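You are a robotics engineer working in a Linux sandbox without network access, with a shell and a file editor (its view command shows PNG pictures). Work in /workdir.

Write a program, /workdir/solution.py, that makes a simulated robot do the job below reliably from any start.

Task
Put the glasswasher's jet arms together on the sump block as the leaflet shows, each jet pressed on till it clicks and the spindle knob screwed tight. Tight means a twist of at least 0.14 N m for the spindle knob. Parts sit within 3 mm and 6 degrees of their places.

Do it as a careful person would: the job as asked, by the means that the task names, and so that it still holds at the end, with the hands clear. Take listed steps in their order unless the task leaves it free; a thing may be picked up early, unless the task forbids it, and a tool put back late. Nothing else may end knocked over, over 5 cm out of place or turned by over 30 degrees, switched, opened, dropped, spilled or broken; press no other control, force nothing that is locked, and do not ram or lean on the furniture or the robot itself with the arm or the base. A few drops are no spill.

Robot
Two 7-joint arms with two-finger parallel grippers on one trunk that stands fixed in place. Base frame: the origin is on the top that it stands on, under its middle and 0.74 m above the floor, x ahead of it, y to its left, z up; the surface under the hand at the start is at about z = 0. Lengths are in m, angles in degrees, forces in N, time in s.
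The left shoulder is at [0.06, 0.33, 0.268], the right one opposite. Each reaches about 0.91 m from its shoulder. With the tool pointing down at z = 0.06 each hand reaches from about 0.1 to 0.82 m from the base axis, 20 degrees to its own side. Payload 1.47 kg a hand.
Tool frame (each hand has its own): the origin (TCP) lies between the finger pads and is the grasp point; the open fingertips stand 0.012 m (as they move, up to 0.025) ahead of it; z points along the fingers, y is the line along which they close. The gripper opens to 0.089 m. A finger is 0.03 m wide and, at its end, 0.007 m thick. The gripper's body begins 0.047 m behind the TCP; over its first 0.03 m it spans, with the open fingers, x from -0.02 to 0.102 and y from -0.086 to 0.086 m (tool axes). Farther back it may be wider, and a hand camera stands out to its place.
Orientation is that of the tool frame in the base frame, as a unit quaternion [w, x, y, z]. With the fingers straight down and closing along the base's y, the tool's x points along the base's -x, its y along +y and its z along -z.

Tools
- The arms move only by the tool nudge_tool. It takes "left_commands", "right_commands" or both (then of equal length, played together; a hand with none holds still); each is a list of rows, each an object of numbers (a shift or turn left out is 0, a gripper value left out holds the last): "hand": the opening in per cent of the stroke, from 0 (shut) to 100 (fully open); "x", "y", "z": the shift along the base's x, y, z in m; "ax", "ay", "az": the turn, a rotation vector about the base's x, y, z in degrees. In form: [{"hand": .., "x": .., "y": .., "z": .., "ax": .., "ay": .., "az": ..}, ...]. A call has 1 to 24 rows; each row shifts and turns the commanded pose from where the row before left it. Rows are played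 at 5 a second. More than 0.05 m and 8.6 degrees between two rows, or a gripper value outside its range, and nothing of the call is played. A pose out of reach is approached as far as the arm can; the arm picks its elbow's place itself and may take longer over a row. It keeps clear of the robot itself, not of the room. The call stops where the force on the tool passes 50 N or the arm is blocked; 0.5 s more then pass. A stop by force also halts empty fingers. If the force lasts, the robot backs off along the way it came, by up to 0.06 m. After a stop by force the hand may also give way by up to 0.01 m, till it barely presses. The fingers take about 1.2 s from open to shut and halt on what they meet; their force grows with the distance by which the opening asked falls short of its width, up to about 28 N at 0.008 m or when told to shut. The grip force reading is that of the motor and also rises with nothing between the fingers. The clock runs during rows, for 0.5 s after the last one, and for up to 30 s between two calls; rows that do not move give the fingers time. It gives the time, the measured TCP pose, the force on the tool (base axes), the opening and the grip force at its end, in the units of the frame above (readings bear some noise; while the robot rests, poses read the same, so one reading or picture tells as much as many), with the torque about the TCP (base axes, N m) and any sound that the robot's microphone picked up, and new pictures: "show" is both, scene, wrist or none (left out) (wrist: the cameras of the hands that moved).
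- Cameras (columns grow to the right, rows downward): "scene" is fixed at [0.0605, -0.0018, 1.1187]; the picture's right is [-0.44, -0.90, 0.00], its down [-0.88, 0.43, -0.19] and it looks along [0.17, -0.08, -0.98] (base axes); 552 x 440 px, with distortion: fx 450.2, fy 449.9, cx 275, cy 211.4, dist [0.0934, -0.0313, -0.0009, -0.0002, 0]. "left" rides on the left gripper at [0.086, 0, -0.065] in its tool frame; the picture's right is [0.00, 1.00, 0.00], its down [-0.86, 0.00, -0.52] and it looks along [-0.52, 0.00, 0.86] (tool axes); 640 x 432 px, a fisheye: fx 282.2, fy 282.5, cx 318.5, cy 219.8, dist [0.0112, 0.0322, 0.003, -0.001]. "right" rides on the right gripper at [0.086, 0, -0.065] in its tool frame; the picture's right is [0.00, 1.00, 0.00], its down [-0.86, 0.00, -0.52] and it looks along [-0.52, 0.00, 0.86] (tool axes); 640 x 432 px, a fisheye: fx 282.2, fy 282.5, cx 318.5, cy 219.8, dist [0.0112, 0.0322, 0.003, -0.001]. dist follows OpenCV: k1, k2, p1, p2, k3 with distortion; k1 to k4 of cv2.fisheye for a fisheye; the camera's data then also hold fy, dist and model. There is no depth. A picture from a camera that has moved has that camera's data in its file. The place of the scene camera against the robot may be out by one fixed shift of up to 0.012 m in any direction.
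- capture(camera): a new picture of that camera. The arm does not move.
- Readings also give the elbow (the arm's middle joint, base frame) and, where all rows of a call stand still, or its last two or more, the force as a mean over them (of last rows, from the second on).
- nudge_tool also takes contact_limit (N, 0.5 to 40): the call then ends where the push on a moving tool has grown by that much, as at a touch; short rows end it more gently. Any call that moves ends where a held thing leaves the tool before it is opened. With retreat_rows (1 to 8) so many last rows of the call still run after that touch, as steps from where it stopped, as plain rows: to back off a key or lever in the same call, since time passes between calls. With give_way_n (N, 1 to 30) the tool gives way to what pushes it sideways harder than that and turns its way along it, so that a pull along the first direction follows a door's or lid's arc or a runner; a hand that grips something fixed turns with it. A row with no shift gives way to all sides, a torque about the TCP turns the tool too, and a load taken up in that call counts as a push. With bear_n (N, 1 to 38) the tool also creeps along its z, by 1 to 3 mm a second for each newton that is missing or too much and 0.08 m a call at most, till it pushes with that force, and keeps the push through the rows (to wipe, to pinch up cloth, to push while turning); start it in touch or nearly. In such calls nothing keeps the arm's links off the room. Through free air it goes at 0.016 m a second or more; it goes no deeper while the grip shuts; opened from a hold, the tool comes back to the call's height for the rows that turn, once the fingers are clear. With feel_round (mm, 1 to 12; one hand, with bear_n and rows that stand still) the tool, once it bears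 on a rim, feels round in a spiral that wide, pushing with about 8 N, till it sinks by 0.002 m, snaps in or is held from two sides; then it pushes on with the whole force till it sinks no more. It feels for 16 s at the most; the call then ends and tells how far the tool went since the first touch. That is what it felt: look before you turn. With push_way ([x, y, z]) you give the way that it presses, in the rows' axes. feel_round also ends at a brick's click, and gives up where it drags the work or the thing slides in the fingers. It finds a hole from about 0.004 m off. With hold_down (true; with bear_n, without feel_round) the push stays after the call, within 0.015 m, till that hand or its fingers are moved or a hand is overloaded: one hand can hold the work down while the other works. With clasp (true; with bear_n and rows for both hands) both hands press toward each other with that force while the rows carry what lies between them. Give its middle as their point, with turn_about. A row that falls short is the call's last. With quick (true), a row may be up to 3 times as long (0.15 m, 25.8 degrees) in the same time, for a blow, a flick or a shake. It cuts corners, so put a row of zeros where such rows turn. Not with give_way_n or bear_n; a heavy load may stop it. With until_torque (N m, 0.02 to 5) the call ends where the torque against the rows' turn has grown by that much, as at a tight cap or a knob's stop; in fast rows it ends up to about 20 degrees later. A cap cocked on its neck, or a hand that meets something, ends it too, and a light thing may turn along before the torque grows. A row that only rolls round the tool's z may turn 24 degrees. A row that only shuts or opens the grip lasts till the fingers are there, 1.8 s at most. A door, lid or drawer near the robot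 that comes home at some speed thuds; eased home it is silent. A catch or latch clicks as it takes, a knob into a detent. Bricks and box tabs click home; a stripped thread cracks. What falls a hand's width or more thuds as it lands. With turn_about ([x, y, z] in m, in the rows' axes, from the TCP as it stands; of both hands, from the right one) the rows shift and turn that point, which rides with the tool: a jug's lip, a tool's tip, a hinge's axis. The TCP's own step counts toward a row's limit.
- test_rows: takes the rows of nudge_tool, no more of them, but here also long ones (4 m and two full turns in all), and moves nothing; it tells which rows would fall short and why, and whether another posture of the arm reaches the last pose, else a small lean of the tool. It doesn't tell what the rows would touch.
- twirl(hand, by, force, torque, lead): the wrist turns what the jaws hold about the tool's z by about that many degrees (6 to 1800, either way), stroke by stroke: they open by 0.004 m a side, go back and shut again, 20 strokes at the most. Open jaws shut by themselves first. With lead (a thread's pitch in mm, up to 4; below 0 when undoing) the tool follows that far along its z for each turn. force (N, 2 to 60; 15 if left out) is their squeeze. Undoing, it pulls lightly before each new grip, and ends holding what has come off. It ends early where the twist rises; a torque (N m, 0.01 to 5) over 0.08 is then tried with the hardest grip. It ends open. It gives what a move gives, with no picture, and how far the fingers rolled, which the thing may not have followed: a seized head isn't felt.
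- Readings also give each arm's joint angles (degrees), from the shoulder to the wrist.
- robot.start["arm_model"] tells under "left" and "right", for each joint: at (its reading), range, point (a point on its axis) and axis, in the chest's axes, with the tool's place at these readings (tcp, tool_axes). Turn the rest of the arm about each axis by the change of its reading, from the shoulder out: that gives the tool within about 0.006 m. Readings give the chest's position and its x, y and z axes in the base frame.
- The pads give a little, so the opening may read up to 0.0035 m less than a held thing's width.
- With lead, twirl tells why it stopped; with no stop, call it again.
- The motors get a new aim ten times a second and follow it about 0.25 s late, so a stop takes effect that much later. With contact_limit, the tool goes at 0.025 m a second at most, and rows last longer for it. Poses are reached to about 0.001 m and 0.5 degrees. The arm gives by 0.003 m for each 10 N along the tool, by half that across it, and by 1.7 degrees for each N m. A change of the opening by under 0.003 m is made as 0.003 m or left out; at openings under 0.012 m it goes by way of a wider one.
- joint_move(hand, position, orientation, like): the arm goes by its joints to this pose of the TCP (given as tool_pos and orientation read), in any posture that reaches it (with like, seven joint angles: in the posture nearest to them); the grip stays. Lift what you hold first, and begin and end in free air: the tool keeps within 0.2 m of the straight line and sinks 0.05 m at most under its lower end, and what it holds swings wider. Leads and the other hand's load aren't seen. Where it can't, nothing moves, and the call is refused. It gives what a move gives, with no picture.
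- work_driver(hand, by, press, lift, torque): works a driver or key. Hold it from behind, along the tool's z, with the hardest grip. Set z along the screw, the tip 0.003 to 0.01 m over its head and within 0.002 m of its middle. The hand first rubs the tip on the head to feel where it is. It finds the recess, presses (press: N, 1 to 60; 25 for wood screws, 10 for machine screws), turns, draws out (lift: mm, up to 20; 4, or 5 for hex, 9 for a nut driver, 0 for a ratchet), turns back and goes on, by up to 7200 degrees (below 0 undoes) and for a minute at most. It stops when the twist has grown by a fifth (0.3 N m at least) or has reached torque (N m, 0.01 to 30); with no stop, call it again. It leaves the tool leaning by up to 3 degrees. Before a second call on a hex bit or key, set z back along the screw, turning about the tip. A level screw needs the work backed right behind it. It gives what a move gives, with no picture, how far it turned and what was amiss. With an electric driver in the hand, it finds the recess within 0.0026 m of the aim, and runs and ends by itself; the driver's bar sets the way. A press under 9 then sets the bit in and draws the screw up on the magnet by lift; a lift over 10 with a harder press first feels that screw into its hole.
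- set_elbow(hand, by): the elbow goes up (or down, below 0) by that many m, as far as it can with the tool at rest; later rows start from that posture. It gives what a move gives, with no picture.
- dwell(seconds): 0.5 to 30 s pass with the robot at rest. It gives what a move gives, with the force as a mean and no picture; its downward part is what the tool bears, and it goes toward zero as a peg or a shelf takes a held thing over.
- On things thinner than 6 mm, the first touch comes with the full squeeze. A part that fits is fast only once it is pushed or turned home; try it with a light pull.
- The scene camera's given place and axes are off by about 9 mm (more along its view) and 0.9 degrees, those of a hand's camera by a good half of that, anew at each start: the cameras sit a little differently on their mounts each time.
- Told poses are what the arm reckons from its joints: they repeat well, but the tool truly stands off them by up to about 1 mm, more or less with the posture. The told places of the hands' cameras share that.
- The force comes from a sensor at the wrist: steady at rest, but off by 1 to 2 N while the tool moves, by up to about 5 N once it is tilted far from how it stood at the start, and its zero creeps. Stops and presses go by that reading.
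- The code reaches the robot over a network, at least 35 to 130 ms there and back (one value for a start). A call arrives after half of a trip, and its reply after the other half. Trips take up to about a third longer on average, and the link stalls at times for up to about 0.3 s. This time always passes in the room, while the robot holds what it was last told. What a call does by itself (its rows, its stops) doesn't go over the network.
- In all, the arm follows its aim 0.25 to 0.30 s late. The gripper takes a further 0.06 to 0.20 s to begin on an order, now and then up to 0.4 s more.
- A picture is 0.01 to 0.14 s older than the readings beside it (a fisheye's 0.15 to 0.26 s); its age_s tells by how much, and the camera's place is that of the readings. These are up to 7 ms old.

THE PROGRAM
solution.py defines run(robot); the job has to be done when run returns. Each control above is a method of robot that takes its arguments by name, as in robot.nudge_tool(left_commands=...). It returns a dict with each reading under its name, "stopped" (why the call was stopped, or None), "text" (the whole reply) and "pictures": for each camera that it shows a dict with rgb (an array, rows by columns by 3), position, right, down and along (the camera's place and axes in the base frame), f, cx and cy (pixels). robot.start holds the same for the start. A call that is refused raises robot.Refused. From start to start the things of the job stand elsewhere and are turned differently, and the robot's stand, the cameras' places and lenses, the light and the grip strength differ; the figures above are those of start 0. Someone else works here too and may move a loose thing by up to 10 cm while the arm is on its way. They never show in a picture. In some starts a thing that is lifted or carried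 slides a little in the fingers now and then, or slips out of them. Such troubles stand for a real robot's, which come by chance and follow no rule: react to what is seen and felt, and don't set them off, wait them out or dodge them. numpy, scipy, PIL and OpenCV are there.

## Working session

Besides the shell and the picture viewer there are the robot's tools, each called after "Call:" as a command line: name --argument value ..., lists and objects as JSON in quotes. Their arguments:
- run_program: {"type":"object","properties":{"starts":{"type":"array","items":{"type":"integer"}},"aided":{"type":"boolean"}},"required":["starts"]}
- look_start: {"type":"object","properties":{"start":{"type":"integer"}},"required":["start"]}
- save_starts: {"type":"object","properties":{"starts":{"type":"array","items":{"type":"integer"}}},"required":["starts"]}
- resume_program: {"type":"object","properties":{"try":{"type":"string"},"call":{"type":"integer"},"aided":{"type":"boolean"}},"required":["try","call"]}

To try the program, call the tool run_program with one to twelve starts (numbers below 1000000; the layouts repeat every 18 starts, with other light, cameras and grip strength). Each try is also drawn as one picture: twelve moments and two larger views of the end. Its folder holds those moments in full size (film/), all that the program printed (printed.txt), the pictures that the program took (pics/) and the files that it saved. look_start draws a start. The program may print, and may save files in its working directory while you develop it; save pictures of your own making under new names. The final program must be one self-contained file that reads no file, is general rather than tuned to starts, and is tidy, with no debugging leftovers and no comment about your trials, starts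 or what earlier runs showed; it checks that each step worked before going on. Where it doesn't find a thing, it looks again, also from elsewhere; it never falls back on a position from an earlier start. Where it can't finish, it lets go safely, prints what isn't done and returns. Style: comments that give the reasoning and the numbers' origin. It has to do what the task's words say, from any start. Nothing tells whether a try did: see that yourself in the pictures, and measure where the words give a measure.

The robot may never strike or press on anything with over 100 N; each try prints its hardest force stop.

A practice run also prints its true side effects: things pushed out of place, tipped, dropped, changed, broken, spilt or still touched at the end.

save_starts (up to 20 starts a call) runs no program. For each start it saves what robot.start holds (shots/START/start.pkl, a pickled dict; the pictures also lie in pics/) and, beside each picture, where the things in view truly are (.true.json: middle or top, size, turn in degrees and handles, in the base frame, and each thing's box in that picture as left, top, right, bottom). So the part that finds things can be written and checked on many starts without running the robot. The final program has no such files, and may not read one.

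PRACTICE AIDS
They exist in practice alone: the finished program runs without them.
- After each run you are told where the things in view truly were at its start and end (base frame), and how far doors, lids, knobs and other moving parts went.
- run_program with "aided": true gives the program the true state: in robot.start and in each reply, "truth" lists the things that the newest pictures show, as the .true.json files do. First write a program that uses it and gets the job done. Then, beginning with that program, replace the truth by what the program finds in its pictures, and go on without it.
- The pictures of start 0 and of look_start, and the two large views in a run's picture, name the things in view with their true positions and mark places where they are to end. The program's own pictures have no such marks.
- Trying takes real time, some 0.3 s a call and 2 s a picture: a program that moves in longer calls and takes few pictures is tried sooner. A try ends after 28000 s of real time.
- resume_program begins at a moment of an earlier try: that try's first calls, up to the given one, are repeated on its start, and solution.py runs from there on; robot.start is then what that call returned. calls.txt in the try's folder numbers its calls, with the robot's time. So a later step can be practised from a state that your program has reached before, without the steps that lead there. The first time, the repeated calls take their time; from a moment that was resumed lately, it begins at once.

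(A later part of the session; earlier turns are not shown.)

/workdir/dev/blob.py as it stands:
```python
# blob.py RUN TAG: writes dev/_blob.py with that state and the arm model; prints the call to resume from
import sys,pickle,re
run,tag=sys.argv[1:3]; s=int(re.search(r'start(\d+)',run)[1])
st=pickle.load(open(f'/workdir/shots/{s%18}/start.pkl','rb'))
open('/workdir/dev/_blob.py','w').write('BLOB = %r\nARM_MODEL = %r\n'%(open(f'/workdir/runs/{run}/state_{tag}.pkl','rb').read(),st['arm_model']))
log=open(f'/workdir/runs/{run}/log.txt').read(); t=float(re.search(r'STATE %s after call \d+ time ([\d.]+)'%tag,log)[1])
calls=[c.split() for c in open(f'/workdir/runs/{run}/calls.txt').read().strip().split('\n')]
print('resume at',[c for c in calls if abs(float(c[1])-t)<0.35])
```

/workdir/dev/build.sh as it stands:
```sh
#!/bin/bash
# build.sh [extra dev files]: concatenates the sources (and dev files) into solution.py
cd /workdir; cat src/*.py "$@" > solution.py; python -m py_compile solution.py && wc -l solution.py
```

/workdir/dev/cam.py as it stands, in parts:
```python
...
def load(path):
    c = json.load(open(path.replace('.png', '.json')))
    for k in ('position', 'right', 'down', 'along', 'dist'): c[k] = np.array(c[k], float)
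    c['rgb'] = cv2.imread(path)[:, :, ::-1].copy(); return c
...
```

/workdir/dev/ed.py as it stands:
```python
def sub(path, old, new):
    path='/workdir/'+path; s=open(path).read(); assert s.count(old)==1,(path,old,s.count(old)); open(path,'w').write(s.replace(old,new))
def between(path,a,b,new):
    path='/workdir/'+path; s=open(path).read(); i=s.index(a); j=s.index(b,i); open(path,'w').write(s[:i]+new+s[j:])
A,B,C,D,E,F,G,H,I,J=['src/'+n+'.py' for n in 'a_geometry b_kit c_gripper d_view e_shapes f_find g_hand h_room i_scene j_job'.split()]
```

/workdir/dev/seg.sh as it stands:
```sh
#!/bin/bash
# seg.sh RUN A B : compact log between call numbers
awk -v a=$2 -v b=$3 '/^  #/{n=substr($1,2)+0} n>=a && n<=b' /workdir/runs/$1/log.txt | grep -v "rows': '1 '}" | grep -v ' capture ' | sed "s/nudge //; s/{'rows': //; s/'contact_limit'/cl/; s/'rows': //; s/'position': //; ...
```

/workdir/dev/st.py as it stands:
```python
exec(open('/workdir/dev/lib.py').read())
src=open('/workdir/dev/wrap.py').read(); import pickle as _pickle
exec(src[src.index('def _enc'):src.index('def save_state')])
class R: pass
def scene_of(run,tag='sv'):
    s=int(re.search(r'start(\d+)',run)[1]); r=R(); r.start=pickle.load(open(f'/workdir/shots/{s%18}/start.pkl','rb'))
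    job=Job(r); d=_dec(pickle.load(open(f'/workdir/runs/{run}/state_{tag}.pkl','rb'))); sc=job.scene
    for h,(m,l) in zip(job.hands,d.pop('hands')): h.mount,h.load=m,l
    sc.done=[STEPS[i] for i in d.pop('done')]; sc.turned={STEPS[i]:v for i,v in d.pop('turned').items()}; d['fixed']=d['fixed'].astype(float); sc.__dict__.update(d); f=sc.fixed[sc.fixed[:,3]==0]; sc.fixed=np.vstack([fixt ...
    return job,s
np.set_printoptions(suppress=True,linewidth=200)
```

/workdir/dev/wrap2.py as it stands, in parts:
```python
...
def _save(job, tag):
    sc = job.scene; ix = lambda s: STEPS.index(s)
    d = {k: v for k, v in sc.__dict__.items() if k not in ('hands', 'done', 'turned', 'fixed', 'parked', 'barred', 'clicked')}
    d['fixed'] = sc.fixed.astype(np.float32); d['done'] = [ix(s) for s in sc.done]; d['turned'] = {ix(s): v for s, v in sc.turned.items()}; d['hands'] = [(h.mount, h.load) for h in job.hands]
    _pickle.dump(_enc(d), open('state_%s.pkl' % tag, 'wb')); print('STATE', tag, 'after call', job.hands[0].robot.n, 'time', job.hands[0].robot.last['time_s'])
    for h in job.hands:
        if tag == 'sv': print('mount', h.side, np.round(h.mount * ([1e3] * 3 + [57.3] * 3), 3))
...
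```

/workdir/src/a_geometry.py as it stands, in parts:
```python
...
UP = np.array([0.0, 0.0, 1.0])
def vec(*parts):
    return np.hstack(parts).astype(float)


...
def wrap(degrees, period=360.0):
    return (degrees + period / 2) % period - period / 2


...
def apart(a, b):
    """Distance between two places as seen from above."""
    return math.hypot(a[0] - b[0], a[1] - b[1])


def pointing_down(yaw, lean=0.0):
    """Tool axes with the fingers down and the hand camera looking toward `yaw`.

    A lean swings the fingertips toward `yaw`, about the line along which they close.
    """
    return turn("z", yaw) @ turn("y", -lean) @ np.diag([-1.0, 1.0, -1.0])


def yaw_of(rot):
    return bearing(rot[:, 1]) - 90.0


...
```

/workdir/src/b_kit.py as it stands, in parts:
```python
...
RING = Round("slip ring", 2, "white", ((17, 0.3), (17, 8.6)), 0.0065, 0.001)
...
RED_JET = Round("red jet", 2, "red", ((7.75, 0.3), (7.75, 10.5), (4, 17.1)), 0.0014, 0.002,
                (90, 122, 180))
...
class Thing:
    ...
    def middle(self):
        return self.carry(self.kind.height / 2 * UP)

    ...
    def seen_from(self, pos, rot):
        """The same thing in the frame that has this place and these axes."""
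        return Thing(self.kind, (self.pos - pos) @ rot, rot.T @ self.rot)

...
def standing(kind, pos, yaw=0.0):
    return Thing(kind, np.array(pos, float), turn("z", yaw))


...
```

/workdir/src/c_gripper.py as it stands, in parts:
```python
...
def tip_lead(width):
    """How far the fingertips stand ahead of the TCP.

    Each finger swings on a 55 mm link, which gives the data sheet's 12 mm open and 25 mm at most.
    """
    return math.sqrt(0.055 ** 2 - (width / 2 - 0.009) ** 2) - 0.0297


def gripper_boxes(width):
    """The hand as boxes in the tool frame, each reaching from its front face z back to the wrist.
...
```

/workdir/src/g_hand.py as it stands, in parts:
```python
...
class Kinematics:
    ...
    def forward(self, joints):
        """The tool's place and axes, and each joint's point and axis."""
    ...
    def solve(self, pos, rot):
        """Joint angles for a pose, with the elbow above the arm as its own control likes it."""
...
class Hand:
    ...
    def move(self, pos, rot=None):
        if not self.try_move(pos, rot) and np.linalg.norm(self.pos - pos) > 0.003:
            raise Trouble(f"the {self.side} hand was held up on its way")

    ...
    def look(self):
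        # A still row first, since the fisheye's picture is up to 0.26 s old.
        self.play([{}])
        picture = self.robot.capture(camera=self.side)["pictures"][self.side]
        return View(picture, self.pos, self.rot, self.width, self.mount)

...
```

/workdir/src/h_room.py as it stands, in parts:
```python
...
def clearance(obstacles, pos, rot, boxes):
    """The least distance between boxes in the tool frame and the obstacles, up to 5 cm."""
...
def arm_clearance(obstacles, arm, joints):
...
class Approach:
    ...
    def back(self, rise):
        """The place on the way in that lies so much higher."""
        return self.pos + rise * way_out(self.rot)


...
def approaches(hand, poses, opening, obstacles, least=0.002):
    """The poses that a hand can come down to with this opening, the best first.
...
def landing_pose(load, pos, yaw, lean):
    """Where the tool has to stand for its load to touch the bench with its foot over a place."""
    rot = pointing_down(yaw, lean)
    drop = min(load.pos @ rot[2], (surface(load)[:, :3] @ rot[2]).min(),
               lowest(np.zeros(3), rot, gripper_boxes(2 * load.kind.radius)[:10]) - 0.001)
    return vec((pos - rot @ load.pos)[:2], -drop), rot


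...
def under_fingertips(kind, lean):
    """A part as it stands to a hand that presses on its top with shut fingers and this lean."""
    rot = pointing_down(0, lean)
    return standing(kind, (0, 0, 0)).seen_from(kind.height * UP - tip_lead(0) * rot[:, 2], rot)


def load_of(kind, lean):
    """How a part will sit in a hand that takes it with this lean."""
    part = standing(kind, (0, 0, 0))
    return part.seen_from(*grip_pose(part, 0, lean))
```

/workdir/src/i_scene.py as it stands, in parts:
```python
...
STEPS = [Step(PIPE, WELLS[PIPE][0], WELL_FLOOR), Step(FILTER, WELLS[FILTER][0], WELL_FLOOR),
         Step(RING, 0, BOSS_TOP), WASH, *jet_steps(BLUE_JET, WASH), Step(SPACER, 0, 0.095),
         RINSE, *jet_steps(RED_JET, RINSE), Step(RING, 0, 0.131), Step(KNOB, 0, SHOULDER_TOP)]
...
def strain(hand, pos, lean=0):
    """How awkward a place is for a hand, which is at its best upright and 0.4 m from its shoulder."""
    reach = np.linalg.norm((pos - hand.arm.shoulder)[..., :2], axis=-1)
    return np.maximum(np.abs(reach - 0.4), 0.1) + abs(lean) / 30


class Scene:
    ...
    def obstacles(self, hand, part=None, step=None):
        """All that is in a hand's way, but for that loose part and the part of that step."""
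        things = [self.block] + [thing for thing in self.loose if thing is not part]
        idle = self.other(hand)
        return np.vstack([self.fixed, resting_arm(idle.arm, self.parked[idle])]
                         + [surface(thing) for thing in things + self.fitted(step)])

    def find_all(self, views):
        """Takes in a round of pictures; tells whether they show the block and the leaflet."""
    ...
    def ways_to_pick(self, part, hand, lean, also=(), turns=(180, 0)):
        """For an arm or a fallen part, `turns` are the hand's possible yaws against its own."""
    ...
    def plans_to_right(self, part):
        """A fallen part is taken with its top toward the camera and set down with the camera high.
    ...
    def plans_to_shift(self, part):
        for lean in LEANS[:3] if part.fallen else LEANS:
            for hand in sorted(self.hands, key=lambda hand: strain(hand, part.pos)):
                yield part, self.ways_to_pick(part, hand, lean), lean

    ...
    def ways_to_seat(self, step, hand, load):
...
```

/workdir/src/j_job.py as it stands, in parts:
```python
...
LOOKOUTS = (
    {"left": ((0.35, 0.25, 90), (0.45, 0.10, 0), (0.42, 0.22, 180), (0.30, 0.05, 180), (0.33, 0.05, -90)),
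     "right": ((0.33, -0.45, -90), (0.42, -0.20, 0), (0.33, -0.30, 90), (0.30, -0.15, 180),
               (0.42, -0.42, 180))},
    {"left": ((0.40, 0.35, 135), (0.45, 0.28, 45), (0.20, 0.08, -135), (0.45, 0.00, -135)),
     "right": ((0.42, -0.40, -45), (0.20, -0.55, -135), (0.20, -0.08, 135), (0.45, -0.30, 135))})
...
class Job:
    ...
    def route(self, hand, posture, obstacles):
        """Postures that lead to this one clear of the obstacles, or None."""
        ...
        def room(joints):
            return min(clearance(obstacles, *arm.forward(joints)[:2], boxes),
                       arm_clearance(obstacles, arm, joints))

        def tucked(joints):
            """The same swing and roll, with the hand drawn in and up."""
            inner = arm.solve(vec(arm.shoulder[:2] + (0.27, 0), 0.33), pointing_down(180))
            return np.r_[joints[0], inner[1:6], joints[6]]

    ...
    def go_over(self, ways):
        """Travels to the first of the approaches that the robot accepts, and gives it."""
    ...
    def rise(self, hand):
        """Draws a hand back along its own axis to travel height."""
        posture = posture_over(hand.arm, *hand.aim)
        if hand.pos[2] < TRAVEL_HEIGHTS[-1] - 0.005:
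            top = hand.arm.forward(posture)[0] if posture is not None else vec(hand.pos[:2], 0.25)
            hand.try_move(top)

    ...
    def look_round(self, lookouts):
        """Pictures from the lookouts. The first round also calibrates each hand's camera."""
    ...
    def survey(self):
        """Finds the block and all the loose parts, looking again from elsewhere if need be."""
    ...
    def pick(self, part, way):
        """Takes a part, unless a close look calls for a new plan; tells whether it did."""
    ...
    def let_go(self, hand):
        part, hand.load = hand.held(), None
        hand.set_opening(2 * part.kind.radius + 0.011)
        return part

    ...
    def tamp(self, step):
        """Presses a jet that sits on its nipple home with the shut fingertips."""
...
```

```bash
cd /workdir && W=190 dev/seg.sh 024_start66 160 236 | grep -v "^PICK\|joint"
```

```text
 #160 l 6 z+213.2 -> [395.7 233.6 289.6] F[-0.3 -0.6 -2.3] w43.9 g28 
 #164 l 3 x-35.1 y+21.8 z-87.4 az+0.1 -> [290.5 -148.4 202.9] F[0.4 -0.7 -2.0] w43.9 g28 
FIT check_load wash arm d[0.2 0.1 0. ] r[-0. 0.1 0. ] at [ 290.5 -147.1 176.3] yaw -269.6 worth 0.66 free [-1. 0.1 26.8] tilt 0.0 w0.67
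FIT measure_block block d[-0.6 -0.5 0. ] r[0. 0. 0.] at [ 324.7 -167.8 0. ] yaw -89.7 worth 0.51 
 #167 l 2 x+34.6 y-20.5 z-15 ax+0.1 az-0.2 -> [325.3 -169.3 187.2] F[-0.3 -0.4 -2.5] w43.9 g27 
 #168 l {cl: 4 2 z-73.6 -> [324.3 -169.5 113.8] F[-0.1 -0.7 -2.1] w43.9 g28 
 #169 l 1 hand=62 -> [324.6 -169.7 114.1] F[0.0 -0.6 0.1] w54.3 g0 
 #170 l 2 x+0.2 y-0.7 z+60 -> [324.8 -169.9 174.8] F[0.0 -0.4 -0.1] w54.3 g0 
FIT check_seated wash arm d[-0.1 -0.6 -0.8] r[0. 0. 0.] at [ 324.1 -168.9 74.2] yaw -89.7 worth 0.69 
 #173 l 3 y-1.5 z+116 -> [325.4 -171.3 291.0] F[0.0 -0.3 -0.3] w54.3 g0 
STATE 3 after call 173 time 220.8
STEP 4 blue jet 0.048
 #179 r 1 hand=33 -> [439.7 -204.9 290.5] F[0.4 -0.1 -0.1] w30.0 g0 
 #180 r 5 z-194.7 -> [439.4 -205.2 95.5] F[0.4 0.1 0.0] w30.0 g0 
FIT find_again blue jet d[-2. 0. 0.] r[0. 0. 0.] at [ 437.8 -205.1 0. ] yaw 0.0 worth 0.85 
 #183 r 2 x-2 z-47.9 -> [437.9 -204.8 47.9] F[0.3 -0.1 -0.2] w30.0 g0 
 #184 r {cl: 5 1 z-20.1 -> [437.3 -204.8 27.9] F[0.3 0.2 0.0] w30.0 g0 
 #185 r 1 hand=0 -> [437.3 -204.8 28.0] F[0.3 0.2 0.0] w17.5 g27 
 #186 r 2 z+50 -> [436.9 -205.3 77.4] F[0.2 -0.3 -0.4] w17.5 g28 
FIT check_load blue jet d[ 0.2 -0.1 0. ] r[0. 0. 0.] at [ 437.6 -205.3 49.3] yaw -210.0 worth 0.87 free [ 0.4 -0.1 27.6] tilt -1.4 w0.84
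 #189 r 6 z+212.7 -> [437.2 -205.4 290.0] F[0.4 -0.2 -0.2] w17.5 g28 
FIT check_load blue jet d[-0.1 0. 0. ] r[0. 0. 0.] at [ 324.4 -227.8 261.9] yaw -89.8 worth 0.72 free [ 0.2 -0.1 27.9] tilt -1.5 w0.72
FIT measure_block block d[-0.1 0.9 0. ] r[ 0. 0. -0.2] at [ 324. -167.4 0. ] yaw -90.0 worth 0.68 
FIT measure_arm wash arm d[-1.3 1. 0. ] r[ 0. 0. -0.1] at [ 325.2 -167. 75. ] yaw -89.8 worth 0.75 
 #194 r 4 x+0.2 y-0.7 z-143.3 az-0.1 -> [324.7 -230.9 147.1] F[0.2 -0.2 0.0] w17.5 g28 
FIT check_load blue jet d[ 0. -0. 0.] r[0. 0. 0.] at [ 324.6 -228.6 118.9] yaw -89.7 worth 0.72 free [ 0.3 -0.1 27.9] tilt -1.3 w0.72
FIT measure_arm wash arm d[-0.8 1.2 0. ] r[ 0. 0. -0.] at [ 325.4 -167.4 75. ] yaw -89.8 worth 0.71 
FIT find_nipple wash arm d[-0.2 -0.1 0. ] r[0. 0. 0.] at [ 325.3 -167.2 75. ] yaw -89.8 worth 0.92 
 #197 r 1 x+1 y+13.1 z-4 az+0.1 -> [325.6 -217.4 142.5] F[0.2 0.0 -0.2] w17.5 g28 
 #198 r 1 z-11 az-0.1 -> [325.7 -217.4 132.0] F[-0.1 0.0 0.0] w17.5 g28 
 #200 r {cl: 3 9 z-13.5 -> [326.2 -217.8 122.8] F[-0.1 -0.1 1.0] w17.5 g28 row 9: TOUCH 
 #201 r 1 x-1.2 y-0.4 z-3 -> [325.5 -218.1 122.3] F[1.1 -2.3 5.2] w17.5 g28 
 #202 r 1 x-1.5 y-0.5 z-3 -> [325.4 -218.3 122.1] F[0.3 -0.3 9.6] w17.5 g28 
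 #203 r 1 x-1.6 y-0.6 z-3 -> [325.3 -218.3 121.9] F[0.8 -2.1 15.1] w17.5 g28 
 #204 r 1 x-1.6 y-0.6 z-3 -> [325.1 -218.2 121.6] F[0.2 -1.5 20.1] w17.5 g28 
 #205 r 1 x+5.9 y+2.2 z+12.8 -> [325.5 -217.3 123.3] F[0.1 -0.5 1.0] w17.5 g28 
 #206 r 1 hand=32 -> [325.5 -217.4 123.2] F[0.2 0.0 -0.2] w28.9 g0 
 #207 r 2 x+0.1 y-4 z+60 -> [325.5 -221.8 183.0] F[0.1 0.1 -0.5] w28.9 g0 
 #208 r 3 x-0.1 y-7.4 z+106.4 -> [325.1 -229.2 290.7] F[0.1 -0.2 0.2] w28.9 g0 
TAMP
 #211 r 1 hand=32 -> [324.3 -229.0 290.4] F[0.3 -0.2 0.0] w28.9 g0 
FIT measure_arm wash arm d[-1. 1. 0.] r[0. 0. 0.1] at [ 325.1 -167.3 75. ] yaw -89.8 worth 0.74 
 #214 r 4 y+10.4 z-125.6 -> [324.0 -219.1 164.6] F[0.1 -0.1 0.0] w28.9 g0 
FIT tamp blue jet d[1. 1.4 2.8] r[0. 0. 0.] at [ 325.4 -214.9 97.6] yaw -89.8 worth 0.82 
 #217 r 1 hand=0 -> [323.9 -219.1 164.4] F[0.1 0.1 0.0] w0.0 g23 
 #218 r 1 x+1 y+1.4 z-20 -> [325.3 -217.6 144.8] F[0.0 0.2 0.1] w0.0 g23 
 #220 r {cl: 3 9 z-12.2 -> [325.5 -218.1 136.3] F[0.1 0.2 0.7] w0.0 g22 row 9: TOUCH 
 #221 r 1 x-1.1 y-0.4 z-3 -> [325.3 -217.8 135.3] F[0.1 -0.9 4.3] w0.0 g22 
 #222 r 1 x-1.1 y-0.4 z-3 -> [325.4 -217.9 135.1] F[0.0 -0.5 8.4] w0.0 g22 
 #223 r 1 x-1.5 y-0.6 z-3 -> [325.2 -218.1 134.9] F[0.5 0.0 13.0] w0.0 g22 
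 #224 r 1 x-1.5 y-0.6 z-3 -> [325.0 -218.2 134.7] F[0.6 -0.8 16.5] w0.0 g22 
 #225 r 1 x-1.5 y-0.6 z-3 -> [325.0 -218.5 134.4] F[0.2 -0.5 21.8] w0.0 g22 
 #226 r 1 x-1.5 y-0.5 z-3 -> [324.5 -218.4 133.5] F[2.0 -1.3 25.5] w0.0 g22 {heard: snap
 #227 r 1 x+8.3 y+3.1 z+17.2 -> [325.4 -217.4 136.1] F[0.1 0.3 0.5] w0.0 g23 
 #228 r 4 y-10.1 z+154.5 -> [325.7 -227.7 290.0] F[0.2 0.0 0.2] w0.0 g23 
STATE 4 after call 228 time 279.0
STEP 5 blue jet -0.048
 #231 r 1 hand=33 -> [410.2 -14.5 290.2] F[0.3 0.2 -0.2] w30.0 g0 
 #232 r 5 z-194.7 -> [410.2 -15.2 95.5] F[0.3 0.0 0.1] w30.0 g0 
FIT find_again blue jet d[-2.2 0.5 0. ] r[0. 0. 0.] at [407.9 -14.1 0. ] yaw 0.0 worth 0.87 
 #235 r 2 x-2.2 y+0.5 z-47.9 -> [407.5 -14.6 47.8] F[0.3 0.0 0.2] w30.0 g0 
 #236 r {cl: 5 1 z-20.1 -> [407.5 -14.3 27.1] F[0.3 -0.1 -0.6] w30.0 g0 
```

```bash
cd /workdir && W=230 dev/seg.sh 024_start66 440 452; W=230 dev/seg.sh 024_start66 628 645; awk '/^STEP/{s=$2} /^TAMP/{t="T"} /^STEP/{t=""} /snap/{print s,t,$0}' runs/024_start66/log.txt | cut -c1-200
```

```text
 #440 joint l {[0.281 0.485 0.33] -> [280.1 484.8 330.2] F[-0.4 -1.1 0.2] w0.0 g22 
 #441 joint r {[0.434 -0.451 0.29] -> [433.5 -452.0 289.8] F[0.1 0.0 0.3] w28.3 g0 
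PICK spacer right [ 0.434 -0.451 0. ] tilt 0 yaw -200 lean -0
 #443 r 1 hand=42 -> [433.9 -451.0 289.4] F[0.1 0.1 0.2] w37.6 g0 
 #444 r 5 z-194.8 -> [433.2 -450.8 94.8] F[0.1 0.3 0.3] w37.6 g0 
FIT find_again spacer d[-1.1 1.2 0. ] r[0. 0. 0.] at [ 432.9 -450.2 0. ] yaw 0.0 worth 0.83 
 #447 r 2 x-1.1 y+1.2 z-43.5 -> [432.1 -450.1 51.6] F[0.3 0.1 0.5] w37.6 g0 
 #448 r {cl: 5 1 z-22.5 -> [432.6 -450.6 29.0] F[0.1 0.3 0.4] w37.6 g0 
 #449 r 1 hand=0 -> [432.7 -450.7 29.0] F[0.1 0.3 0.4] w0.0 g23 
 #450 r 2 z+50 -> [432.9 -450.7 79.3] F[0.1 0.1 0.5] w0.0 g23 
Trouble: the spacer is no longer between the fingers.
 #451 r 6 z+210.8 -> [432.1 -450.2 289.5] F[0.1 0.1 0.1] w0.0 g22 
 #452 joint r {[0.174 -0.575 0.33] -> [174.3 -575.0 329.8] F[0.3 0.2 0.2] w0.0 g23 
 #628 joint r {[0.174 -0.575 0.33] -> [174.5 -573.9 330.6] F[-0.4 -0.2 0.2] w0.0 g23 
 #629 joint l {[0.391 0.194 0.318] -> [392.4 193.0 318.7] F[-1.4 -0.8 0.6] w42.4 g0 
 #630 joint l {[0.134 -0.109 0.29] -> [133.8 -109.6 289.9] F[-1.1 -0.4 0.3] w42.4 g0 
PICK red jet left [ 0.157 -0.137 0. ] tilt 0 yaw -50 lean 8
 #632 l 1 hand=31 -> [133.5 -108.5 290.3] F[-0.8 -0.7 0.1] w27.2 g0 
 #633 l 5 x+17.4 y-20.8 z-192.7 -> [151.0 -129.3 96.5] F[-1.1 -0.1 0.5] w27.2 g0 
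FIT find_again red jet d[-2.2 2.8 0. ] r[0. 0. 0.] at [ 155.1 -134.4 0. ] yaw 0.0 worth 0.89 
 #636 l 2 x+2.1 y-2.4 z-47.9 -> [153.4 -132.5 48.7] F[-1.1 -0.4 0.4] w27.2 g0 
 #637 l {cl: 5 1 x+1.8 y-2.2 z-20.1 -> [155.5 -134.4 29.5] F[-1.2 -0.8 0.1] w27.2 g0 
 #638 l 1 hand=0 -> [155.2 -134.2 29.4] F[-0.9 -0.4 0.4] w15.6 g28 
 #639 l 2 x-4.5 y+5.4 z+50 -> [150.4 -128.5 78.7] F[-0.6 -0.6 0.5] w15.6 g28 
FIT check_load red jet d[ 1.5 -0.2 0. ] r[0. 0. 0.] at [ 151.5 -130.4 49.5] yaw -50.0 worth 0.70 free [ 1.3 -0.2 30.8] tilt 0.5 w0.73
 #642 l 6 x-19 y+22.7 z+210.7 -> [131.1 -105.7 289.9] F[-1.3 -0.5 0.3] w15.6 g28 
Trouble: the red jet cannot be brought to its seat.
SETDOWN red jet 8
 #643 joint l {[0.471 0.06 0.298] -> [471.2 61.2 298.4] F[-1.1 -0.8 0.4] w15.6 g28 
 #644 joint l {[0.577 0.46 0.29] -> [576.8 460.5 290.0] F[-0.7 -0.7 0.2] w15.6 g28 
4 T   #226 nudge r {'rows': '1 x-1.5 y-0.5 z-3'} -> [324.5, -218.4, 133.5] F[2.0, -1.3, 25.5] T[0.02, -0.01, -0.03] w0.0 g22 t277  {'heard': 'snap'}
5    #255 nudge r {'rows': '1 x-1.3 y-1.1 z-3'} -> [324.5, -117.7, 119.8] F[0.7, -0.3, 14.7] T[-0.06, 0.09, 0.01] w17.5 g28 t305  {'heard': 'snap'}
6    #288 nudge r {'rows': '1 x-1.6 y-0.4 z-3'} -> [325.5, -254.5, 117.9] F[1.2, -2.6, 15.2] T[0.02, 0.07, -0.02] w17.9 g27 t337  {'heard': 'snap'}
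7 T   #345 nudge l {'rows': '1 x-0.6 y+0.9 z-3'} -> [326.1, -82.0, 131.0] F[-0.2, 2.1, 22.9] T[0.15, -0.07, 0.01] w0.0 g22 t395  {'heard': 'snap'}
8    #380 nudge r {'rows': '1 x+5.9 y+0.6 z+11.6'} -> [323.7, -289.6, 115.8] F[-0.3, 1.3, -0.1] T[-0.03, 0.02, 0.04] w17.9 g28 t433  {'heard': 'snap'}
9 T   #436 nudge l {'rows': '1 x-0.7 y+0.9 z-3'} -> [332.6, -46.1, 127.4] F[-0.4, 1.3, 21.3] T[0.11, -0.14, 0.05] w0.0 g22 t489  {'heard': 'snap'}
12 T   #624 nudge r {'rows': '1 x-0.9 y-0.4 z-3'} -> [431.3, -166.7, 158.0] F[1.5, -0.3, 24.4] T[0.04, 0.03, 0.0] w0.0 g22 t712  {'heard': 'snap'}
13 T   #744 nudge l {'rows': '1 x-0.2 y+0.7 z-3'} -> [219.4, -166.9, 158.3] F[-2.6, -1.2, 24.0] T[0.12, -0.17, 0.01] w0.0 g22 t857  {'heard': 'snap'}
```

```bash
cd /workdir && cat > dev/t.py <<'E'
exec(open('/workdir/dev/st.py').read())
job,s=scene_of('024_start66','12'); sc=job.scene; L,Rr=job.hands
st=STEPS[13]; sc.loose=[p for p in sc.loose if p.kind is not RED_JET]
L.joints=L.arm.solve(vec(0.131,-0.1057,0.29),pointing_down(-50,8)); L.width=0.0156; L.load=load_of(RED_JET,8)
print(np.degrees(L.joints).round())
ob=sc.obstacles(L); ob=ob[ob[:,2]>0.1]; boxes=gripper_boxes(L.width)
for w in list(sc.ways_to_seat(st,L,L.load))[:6]:
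    print(round(yaw_of(w.rot)),np.degrees(w.posture).round(),job.route(L,w.posture,ob) is not None,[(round(1e3*clearance(ob,*L.arm.forward(j)[:2],boxes)),round(1e3*arm_clearance(ob,L.arm,j))) for j in np.linspace(L.joints,w.posture,8)])
E
python dev/t.py
```

```text
[  82.  -12.    0.  122.   -5.   64. -145.]
-179 [72.  9. -0. 95.  1. 76. 72.] False [(2, 9), (3, 5), (-3, 5), (-44, 10), (-2, 14), (15, 22), (20, 33), (36, 47)]
-189 [72. 11. -0. 93.  0. 78. 63.] False [(2, 9), (2, 4), (-5, 4), (-46, 7), (-12, 12), (12, 20), (18, 31), (35, 44)]
-169 [71.  7. -0. 98.  1. 73. 82.] False [(2, 9), (4, 6), (-6, 7), (-43, 11), (3, 17), (17, 25), (22, 35), (38, 48)]
-199 [72. 13.  0. 90. -1. 80. 54.] False [(2, 9), (1, 3), (-7, 2), (-49, 5), (-22, 9), (9, 17), (16, 28), (28, 41)]
-159 [ 71.   6.  -0. 101.   1.  71.  92.] True [(2, 9), (5, 7), (-9, 8), (-40, 13), (5, 18), (18, 26), (24, 36), (42, 48)]
-209 [73. 14.  0. 88. -1. 81. 45.] False [(2, 9), (0, 2), (-10, 0), (-52, 2), (-30, 5), (3, 13), (15, 24), (21, 37)]
```

```bash
cd /workdir && python - <<'E'
exec(open('/workdir/dev/ed.py').read())
between(J,'''        def tucked(joints):''','''            legs = list''','''        def havens(joints):
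            """Postures with the same roll in which the wrist has room: drawn in, or out in front."""
            return [[np.r_[joints[0], inner, joints[6]]], [np.r_[joints[0] / 2, joints[1:]]],
                    [np.r_[0, inner, joints[6]]]]

        inner = arm.solve(vec(arm.shoulder[:2] + (0.27, 0), 0.33), pointing_down(180))[1:6]
        start, least = hand.joints, min(0.02, room(hand.joints) - 0.002, room(posture) - 0.002)
        if room(posture) < 0.002:
            return None
        for vias in sorted((a + b for a, b in product([[]] + havens(start), [[]] + havens(posture))), key=len):
''')
E
python dev/t.py; sed -n 18,48p src/j_job.py
```

```text
[  82.  -12.    0.  122.   -5.   64. -145.]
-179 [72.  9. -0. 95.  1. 76. 72.] True [(2, 9), (3, 5), (-3, 5), (-44, 10), (-2, 14), (15, 22), (20, 33), (36, 47)]
-189 [72. 11. -0. 93.  0. 78. 63.] True [(2, 9), (2, 4), (-5, 4), (-46, 7), (-12, 12), (12, 20), (18, 31), (35, 44)]
-169 [71.  7. -0. 98.  1. 73. 82.] True [(2, 9), (4, 6), (-6, 7), (-43, 11), (3, 17), (17, 25), (22, 35), (38, 48)]
-199 [72. 13.  0. 90. -1. 80. 54.] True [(2, 9), (1, 3), (-7, 2), (-49, 5), (-22, 9), (9, 17), (16, 28), (28, 41)]
-159 [ 71.   6.  -0. 101.   1.  71.  92.] True [(2, 9), (5, 7), (-9, 8), (-40, 13), (5, 18), (18, 26), (24, 36), (42, 48)]
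-209 [73. 14.  0. 88. -1. 81. 45.] True [(2, 9), (0, 2), (-10, 0), (-52, 2), (-30, 5), (3, 13), (15, 24), (21, 37)]
        self.hands = [Hand(robot, side) for side in ("left", "right")]
        self.scene = Scene(self.hands)

    # -- getting about

    def route(self, hand, posture, obstacles):
        """Postures that lead to this one clear of the obstacles, or None."""
        arm, obstacles = hand.arm, obstacles[obstacles[:, 2] > 0.1]
        boxes = np.vstack([gripper_boxes(hand.width)] + ([load_box(hand.load)] if hand.load else []))

        def room(joints):
            return min(clearance(obstacles, *arm.forward(joints)[:2], boxes),
                       arm_clearance(obstacles, arm, joints))

        def havens(joints):
            """Postures with the same roll in which the wrist has room: drawn in, or out in front."""
            return [[np.r_[joints[0], inner, joints[6]]], [np.r_[joints[0] / 2, joints[1:]]],
                    [np.r_[0, inner, joints[6]]]]

        inner = arm.solve(vec(arm.shoulder[:2] + (0.27, 0), 0.33), pointing_down(180))[1:6]
        start, least = hand.joints, min(0.02, room(hand.joints) - 0.002, room(posture) - 0.002)
        if room(posture) < 0.002:
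            return None
        for vias in sorted((a + b for a, b in product([[]] + havens(start), [[]] + havens(posture))), key=len):
            legs = list(zip([start] + vias, vias + [posture]))
            if all(room(joints) >= least for a, b in legs for joints in np.linspace(a, b, 14)):
                # A swing has to keep near the straight line, so a long one is made in parts.
                return [joints for a, b in legs
                        for joints in np.linspace(a, b, 2 + int(abs(a[0] - b[0]) / 1.2))[1:]]
        return None
```

```bash
cd /workdir && python - <<'E'
exec(open('/workdir/dev/ed.py').read())
between(H,'def under_fingertips','def load_of','''def under_fingertips(kind, lean):
    """A part as it stands to a hand that presses on its top with shut fingers and this lean."""
    rot = pointing_down(0, lean)
    # Leaning fingers press with their lower corner; off the part's axis that would make it jam.
    contact = rot @ vec(0.014 * np.sign(lean), 0, tip_lead(0))
    return standing(kind, (0, 0, 0)).seen_from(kind.height * UP - contact, rot)


''')
E
grep -n "TAMP" -B3 runs/024_start66/log.txt | grep -A3 -B0 "#60[0-9]" | cut -c1-140; python dev/blob.py 024_start66 11; cat > dev/x8.py <<'E'


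def run(robot):
    job = Job(robot); sc = job.scene; st = STEPS[12]
    sc.done.append(st); sc.loose = [p for p in sc.loose if not (p.kind is RED_JET and apart(p.pos, (0.15, 0)) < 0.03)]
    def ways(step):
        for h in job.hands[::-1]:
            for w in sc.ways_to_seat(step, h, under_fingertips(step.kind, LEAN)):
                if abs(wrap(yaw_of(w.rot) - YAW)) < 15: yield w
    sc.ways_to_tamp = ways
    job.tamp(st)
LEAN, YAW = 22, 0
E
dev/build.sh dev/_blob.py dev/x8.py dev/wrap.py dev/wrap2.py; grep -n "^60[0-9] " runs/024_start66/calls.txt
```

```text
728-  #604 nudge r {'rows': '1  hand=30'} -> [428.8, -166.8, 149.2] F[-0.5, -0.1, 0.3] T[0.03, -0.09, 0.0] w26.8 g0 t694  
729-  #605 nudge r {'rows': '2 x+7.8 y+0.1 z+60'} -> [436.9, -167.0, 207.7] F[-0.3, -0.2, 0.3] T[0.04, -0.05, -0.01] w26.8 g0 t695  
730-  #606 nudge r {'rows': '3 x+10.8 z+82.8'} -> [447.8, -167.1, 290.0] F[-0.4, -0.4, 0.2] T[0.07, -0.06, 0.0] w26.8 g0 t696  
731:TAMP
--
864-  #722 nudge l {'rows': '1  hand=30'} -> [221.2, -168.4, 147.8] F[-0.3, -0.4, 1.9] T[0.05, -0.14, 0.02] w26.0 g0 t838  
resume at [['566', '652.4', 's', 'nudge_tool']]
2054 solution.py
600:600 689.7 s nudge_tool
601:601 690.5 s nudge_tool
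602:602 691.3 s nudge_tool
603:603 692.1 s nudge_tool
604:604 694.2 s nudge_tool
605:605 695.2 s nudge_tool
606:606 696.4 s nudge_tool
607:607 696.5 s test_rows
608:608 697.3 s nudge_tool
609:609 698.1 s nudge_tool
```

Call:
resume_program --try "024_start66" --call 606 --aided true

```text
start 66: the program ran to its end; ended at 719 s after 21 calls; force stops 0; side effects: none; picture: runs/026_start66/film.png
truly, at the start (base frame, m): filter middle [0.378, -0.339, 0.025], turned -173.0 degrees; overflow pipe middle [0.23, -0.439, 0.026], turned -180.0 degrees; slip ring middle [0.163, 0.138, 0.005], turned 97.0 degrees; slip ring middle [0.244, 0.124, 0.005], turned -125.0 degrees; wash arm middle [0.397, 0.236, 0.014], turned -87.0 degrees; spacer middle [0.433, -0.45, 0.011], turned -131.0 degrees; rinse arm middle [0.32, 0.302, 0.011], turned -84.0 degrees; blue jet middle [0.205, -0.112, 0.009], turned -106.0 degrees; blue jet middle [0.149, -0.026, 0.009], turned 178.0 degrees; blue jet middle [0.408, -0.014, 0.009], turned 162.0 degrees; blue jet middle [0.209, 0.027, 0.009], turned 19.0 degrees; blue jet middle [0.459, 0.384, 0.009], turned 113.0 degrees; blue jet middle [0.437, -0.205, 0.009], turned 0.0 degrees; red jet middle [0.157, -0.135, 0.009], turned -60.0 degrees; red jet middle [0.236, -0.172, 0.009], turned -47.0 degrees; spindle knob middle [0.156, -0.277, 0.008], turned 70.0 degrees
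truly, at the end (base frame, m): filter middle [0.325, -0.235, 0.033], turned -113.0 degrees; overflow pipe middle [0.325, -0.099, 0.034], turned -100.0 degrees; slip ring middle [0.325, -0.167, 0.071], turned 44.0 degrees; slip ring middle [0.244, 0.124, 0.005], turned -125.0 degrees; wash arm middle [0.325, -0.168, 0.089], turned -93.0 degrees; spacer middle [0.325, -0.168, 0.106], turned -92.0 degrees; rinse arm middle [0.325, -0.167, 0.128], turned 0.0 degrees; blue jet middle [0.33, -0.084, 0.104], turned -124.0 degrees; blue jet middle [0.317, -0.288, 0.104], turned -165.0 degrees; blue jet middle [0.328, -0.12, 0.104], turned -153.0 degrees; blue jet middle [0.32, -0.252, 0.104], turned 35.0 degrees; blue jet middle [0.332, -0.048, 0.104], turned 14.0 degrees; blue jet middle [0.322, -0.216, 0.104], turned 114.0 degrees; red jet middle [0.157, -0.135, 0.009], turned -60.0 degrees; red jet middle [0.425, -0.167, 0.14], turned -13.0 degrees; spindle knob middle [0.54, 0.33, 0.008], turned 100.0 degrees
```

```bash
cd /workdir && W=190 dev/seg.sh 026_start66 0 30
```

```text
mount left [-1.577 0.42 -0.903 0.469 0.444 0.007]
mount right [ 4.323 -3.087 2.149 -0.009 0.002 0.016]
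TAMP
 #1 joint r {[0.401 -0.168 0.29] -> [401.4 -167.5 290.5] F[-0.1 -0.1 -0.2] w26.8 g0 
 #2 r 1 hand=30 -> [401.4 -167.5 290.4] F[-0.1 -0.1 -0.1] w26.8 g0 
FIT measure_arm rinse arm d[-0.3 0.5 0. ] r[0. 0. 0.4] at [ 324.5 -167.5 117. ] yaw 0.7 worth 0.76 
 #6 r 3 x+33 y+0.9 z-87 -> [434.5 -167.1 202.9] F[-0.4 -0.3 -0.1] w26.8 g0 
FIT tamp red jet d[ 0. -0.2 1.3] r[0. 0. 0.] at [ 424.9 -167. 132.1] yaw 0.7 worth 0.60 
 #9 r 1 hand=0 -> [434.3 -167.2 203.0] F[-0.2 -0.1 0.0] w0.0 g23 
 #10 r 1 y-0.2 z-20 -> [433.8 -167.0 182.9] F[-0.1 -0.2 -0.2] w0.0 g23 
 #12 r {cl: 3 14 z-20.9 -> [434.9 -166.4 168.0] F[-0.2 -0.1 1.7] w0.0 g22 row 13: TOUCH 
 #13 r 1 x-0.7 y-0.4 z-3 -> [434.8 -166.8 167.1] F[0.6 -0.1 3.7] w0.0 g22 
 #14 r 1 x-0.8 y-0.4 z-3 -> [434.6 -166.7 166.0] F[1.2 -0.1 6.5] w0.0 g22 
 #15 r 1 x-0.7 y-0.4 z-3 -> [434.9 -167.2 165.2] F[0.8 0.3 9.0] w0.0 g22 
 #16 r 1 x-0.8 y-0.4 z-3 -> [435.2 -167.0 164.2] F[1.3 0.2 12.1] w0.0 g22 
 #17 r 1 x-0.7 y-0.4 z-3 -> [434.8 -166.8 163.4] F[1.8 -0.1 15.2] w0.0 g22 
 #18 r 1 x-0.8 y-0.4 z-3 -> [435.0 -166.6 162.9] F[2.0 -0.2 19.2] w0.0 g23 
 #19 r 1 x-0.9 y-0.5 z-3 -> [435.0 -166.8 161.7] F[3.0 -0.1 20.7] w0.0 g22 {heard: snap
 #20 r 1 x+5.6 y+2.9 z+16.7 -> [435.1 -166.9 165.7] F[0.6 -0.3 3.9] w0.0 g22 
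 #21 r 4 x-32.9 y+0.2 z+126.3 -> [401.3 -167.3 289.5] F[-0.2 -0.2 -0.3] w0.0 g22 
cpu 0
```

```bash
cd /workdir && sed -i 's/^LEAN, YAW = .*/LEAN, YAW = -15, 180/' dev/x8.py && dev/build.sh dev/_blob.py dev/x8.py dev/wrap.py dev/wrap2.py
```

```text
2054 solution.py
```

Call:
resume_program --try "024_start66" --call 606 --aided true

```text
start 66: the program ran to its end; ended at 716 s after 21 calls; force stops 0; side effects: none; picture: runs/027_start66/film.png
truly, at the start (base frame, m): filter middle [0.378, -0.339, 0.025], turned -173.0 degrees; overflow pipe middle [0.23, -0.439, 0.026], turned -180.0 degrees; slip ring middle [0.163, 0.138, 0.005], turned 97.0 degrees; slip ring middle [0.244, 0.124, 0.005], turned -125.0 degrees; wash arm middle [0.397, 0.236, 0.014], turned -87.0 degrees; spacer middle [0.433, -0.45, 0.011], turned -131.0 degrees; rinse arm middle [0.32, 0.302, 0.011], turned -84.0 degrees; blue jet middle [0.205, -0.112, 0.009], turned -106.0 degrees; blue jet middle [0.149, -0.026, 0.009], turned 178.0 degrees; blue jet middle [0.408, -0.014, 0.009], turned 162.0 degrees; blue jet middle [0.209, 0.027, 0.009], turned 19.0 degrees; blue jet middle [0.459, 0.384, 0.009], turned 113.0 degrees; blue jet middle [0.437, -0.205, 0.009], turned 0.0 degrees; red jet middle [0.157, -0.135, 0.009], turned -60.0 degrees; red jet middle [0.236, -0.172, 0.009], turned -47.0 degrees; spindle knob middle [0.156, -0.277, 0.008], turned 70.0 degrees
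truly, at the end (base frame, m): filter middle [0.325, -0.235, 0.033], turned -113.0 degrees; overflow pipe middle [0.325, -0.099, 0.034], turned -100.0 degrees; slip ring middle [0.244, 0.124, 0.005], turned -125.0 degrees; wash arm middle [0.325, -0.168, 0.089], turned -93.0 degrees; spacer middle [0.324, -0.168, 0.106], turned -92.0 degrees; rinse arm middle [0.325, -0.167, 0.128], turned 1.0 degrees; blue jet middle [0.33, -0.084, 0.104], turned -124.0 degrees; blue jet middle [0.317, -0.288, 0.104], turned -165.0 degrees; blue jet middle [0.328, -0.12, 0.104], turned -153.0 degrees; blue jet middle [0.32, -0.252, 0.104], turned 35.0 degrees; blue jet middle [0.332, -0.048, 0.104], turned 14.0 degrees; blue jet middle [0.322, -0.216, 0.104], turned 114.0 degrees; red jet middle [0.157, -0.135, 0.009], turned -60.0 degrees; red jet middle [0.425, -0.166, 0.14], turned -13.0 degrees; spindle knob middle [0.54, 0.33, 0.008], turned 100.0 degrees; sump block middle [0.325, -0.167, 0.078], turned -90.0 degrees
```

```bash
cd /workdir && W=190 dev/seg.sh 027_start66 0 60
```

```text
mount left [-1.577 0.42 -0.903 0.469 0.444 0.007]
mount right [ 4.323 -3.087 2.149 -0.009 0.002 0.016]
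TAMP
 #1 joint r {[0.42 -0.168 0.29] -> [420.8 -167.3 289.9] F[-0.1 -0.2 -0.1] w26.8 g0 
 #2 r 1 hand=30 -> [421.1 -167.4 290.0] F[-0.1 -0.1 0.1] w26.8 g0 
FIT measure_arm rinse arm d[0.5 0.1 0. ] r[0. 0. 0.4] at [ 325.3 -167.9 117. ] yaw 0.7 worth 0.78 
 #6 r 3 x+17.2 y+0.8 z-88 -> [437.2 -167.0 202.1] F[-0.2 0.1 0.1] w26.8 g0 
FIT tamp red jet d[-0. 0. 1.4] r[0. 0. 0.] at [ 424.8 -166.7 132.2] yaw 0.7 worth 0.69 
 #9 r 1 hand=0 -> [437.2 -166.8 202.5] F[-0.3 0.0 0.3] w0.0 g23 
 #10 r 1 z-20 -> [437.3 -166.6 182.5] F[-0.2 -0.1 0.2] w0.0 g23 
 #12 r {cl: 3 14 z-20.9 -> [438.2 -166.6 167.2] F[-0.3 0.0 1.8] w0.0 g22 row 13: TOUCH 
 #13 r 1 x-0.8 y-0.4 z-3 -> [437.8 -166.9 166.3] F[0.9 0.2 3.8] w0.0 g21 
 #14 r 1 x-0.8 y-0.4 z-3 -> [437.9 -166.8 165.0] F[1.4 -0.1 6.6] w0.0 g22 
 #15 r 1 x-0.7 y-0.3 z-3 -> [438.1 -166.5 164.0] F[0.9 0.0 9.3] w0.0 g22 
 #16 r 1 x-0.8 y-0.4 z-3 -> [438.4 -166.6 163.0] F[0.9 0.2 12.4] w0.0 g22 
 #17 r 1 x-0.8 y-0.4 z-3 -> [438.2 -166.5 162.1] F[1.6 0.0 15.2] w0.0 g22 
 #18 r 1 x-0.8 y-0.4 z-3 -> [438.3 -166.6 161.7] F[1.9 -0.1 18.6] w0.0 g22 
 #19 r 1 x-1 y-0.5 z-3 -> [438.2 -166.5 160.2] F[1.8 -0.2 21.8] w0.0 g22 {heard: snap
 #20 r 1 x+5.6 y+2.6 z+16 -> [438.3 -166.8 164.1] F[0.3 -0.2 4.6] w0.0 g22 
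 #21 r 4 x-17 z+127.8 -> [420.3 -166.6 289.6] F[-0.3 -0.1 0.4] w0.0 g22 
cpu 0
```

```bash
cd /workdir && python - <<'E'
import pickle
d=pickle.load(open('runs/018_start65/snap_469_'+__import__('glob').glob('runs/018_start65/snap_469_*')[0].split('_')[-1],'rb'))
for t in d['truth'][:30]:
    if 'jet' in t['name']: print(t)
E
cat > dev/x9.py <<'E'


def run(robot):
    job = Job(robot); sc = job.scene; job.survey()
    rng = np.random.default_rng(int(abs(sc.block.pos[:2]).sum() * 1e6))
    spots = [vec(x, y, 0) for x in np.arange(0.15, 0.56, 0.02) for y in np.arange(-0.1, 0.42, 0.02)]
    todo = [p for p in sc.loose if isinstance(p.kind, Round) and p.kind is not RING]
    rng.shuffle(todo)
    for part in todo:
        way = job.go_over(w for h in sorted(job.hands, key=lambda h: strain(h, part.pos)) for w in sc.ways_to_pick(part, h, 0))
        if not way: continue
        h = way.hand
        try:
            if not job.pick(part, way): continue
            ob = sc.obstacles(h); low = ob[ob[:, 2] < 0.2]
            room = np.array([(np.hypot(*(low[:, :2] - s[:2]).T) - low[:, 3]).min() for s in spots])
            for i in np.argsort(-room)[:200:7]:
                lean = rng.uniform(-60, -35)
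                poses = [(landing_pose(h.load, spots[i], y, lean)[0] + 0.03 * UP, pointing_down(y, lean), 0) for y in range(0, 360, 30)]
                w = job.go_over(approaches(h, poses, 0.06, ob))
                if w: break
            h.move(w.pos + rng.uniform(0, 0.06) * UP, w.rot)
            p = job.let_go(h); sc.loose.append(standing(p.kind, vec(p.pos[:2], 0))); job.rise(h)
        except Trouble as e: print('T', e); job.rise(h)
    views = job.look_round(LOOKOUTS[0]) + job.look_round(LOOKOUTS[1])
    sc.find_all(views); _save(job, 'drop')
    for part in [p for p in sc.loose if isinstance(p.kind, Round)]:
        print('FOUND', part.kind.name, part.middle.round(3), round(part.tilt), round(part.yaw))
        plans = sc.plans_to_right(part) if part.fallen else sc.plans_to_shift(part)
        way = job.go_over(w for _, ways, _ in plans for w in ways)
        if not way: print('NOWAY'); continue
        way.hand.move(way.back(0.07), way.rot); way.hand.look(); print('HOVER', robot.n); job.rise(way.hand)
E
dev/build.sh dev/x9.py dev/wrap.py dev/wrap2.py
```

```text
{'name': 'blue jet', 'centre': [0.326, -0.215, 0.104], 'size': [0.018, 0.018, 0.017], 'yaw': 20.0, 'tilt': 0, 'foot_top_z': [0.095, 0.112]}
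{'name': 'blue jet', 'centre': [0.324, -0.119, 0.104], 'size': [0.018, 0.018, 0.017], 'yaw': 118.0, 'tilt': 0, 'foot_top_z': [0.095, 0.112]}
{'name': 'blue jet', 'centre': [0.327, -0.251, 0.104], 'size': [0.018, 0.018, 0.017], 'yaw': -38.0, 'tilt': 0, 'foot_top_z': [0.095, 0.112]}
{'name': 'blue jet', 'centre': [0.169, 0.302, 0.009], 'size': [0.018, 0.018, 0.017], 'yaw': -99.0, 'tilt': 0, 'foot_top_z': [0.0, 0.017]}
{'name': 'blue jet', 'centre': [0.167, -0.223, 0.009], 'size': [0.018, 0.018, 0.017], 'yaw': 48.0, 'tilt': 0, 'foot_top_z': [0.0, 0.017]}
{'name': 'blue jet', 'centre': [0.246, 0.297, 0.009], 'size': [0.018, 0.018, 0.017], 'yaw': -43.0, 'tilt': 135, 'foot_top_z': [-0.006, 0.024]}
{'name': 'red jet', 'centre': [0.275, -0.569, 0.009], 'size': [0.016, 0.016, 0.017], 'yaw': -152.0, 'tilt': 0, 'foot_top_z': [0.0, 0.017]}
{'name': 'red jet', 'centre': [0.346, -0.429, 0.009], 'size': [0.016, 0.016, 0.017], 'yaw': 0.0, 'tilt': 0, 'foot_top_z': [0.0, 0.017]}
2072 solution.py
```

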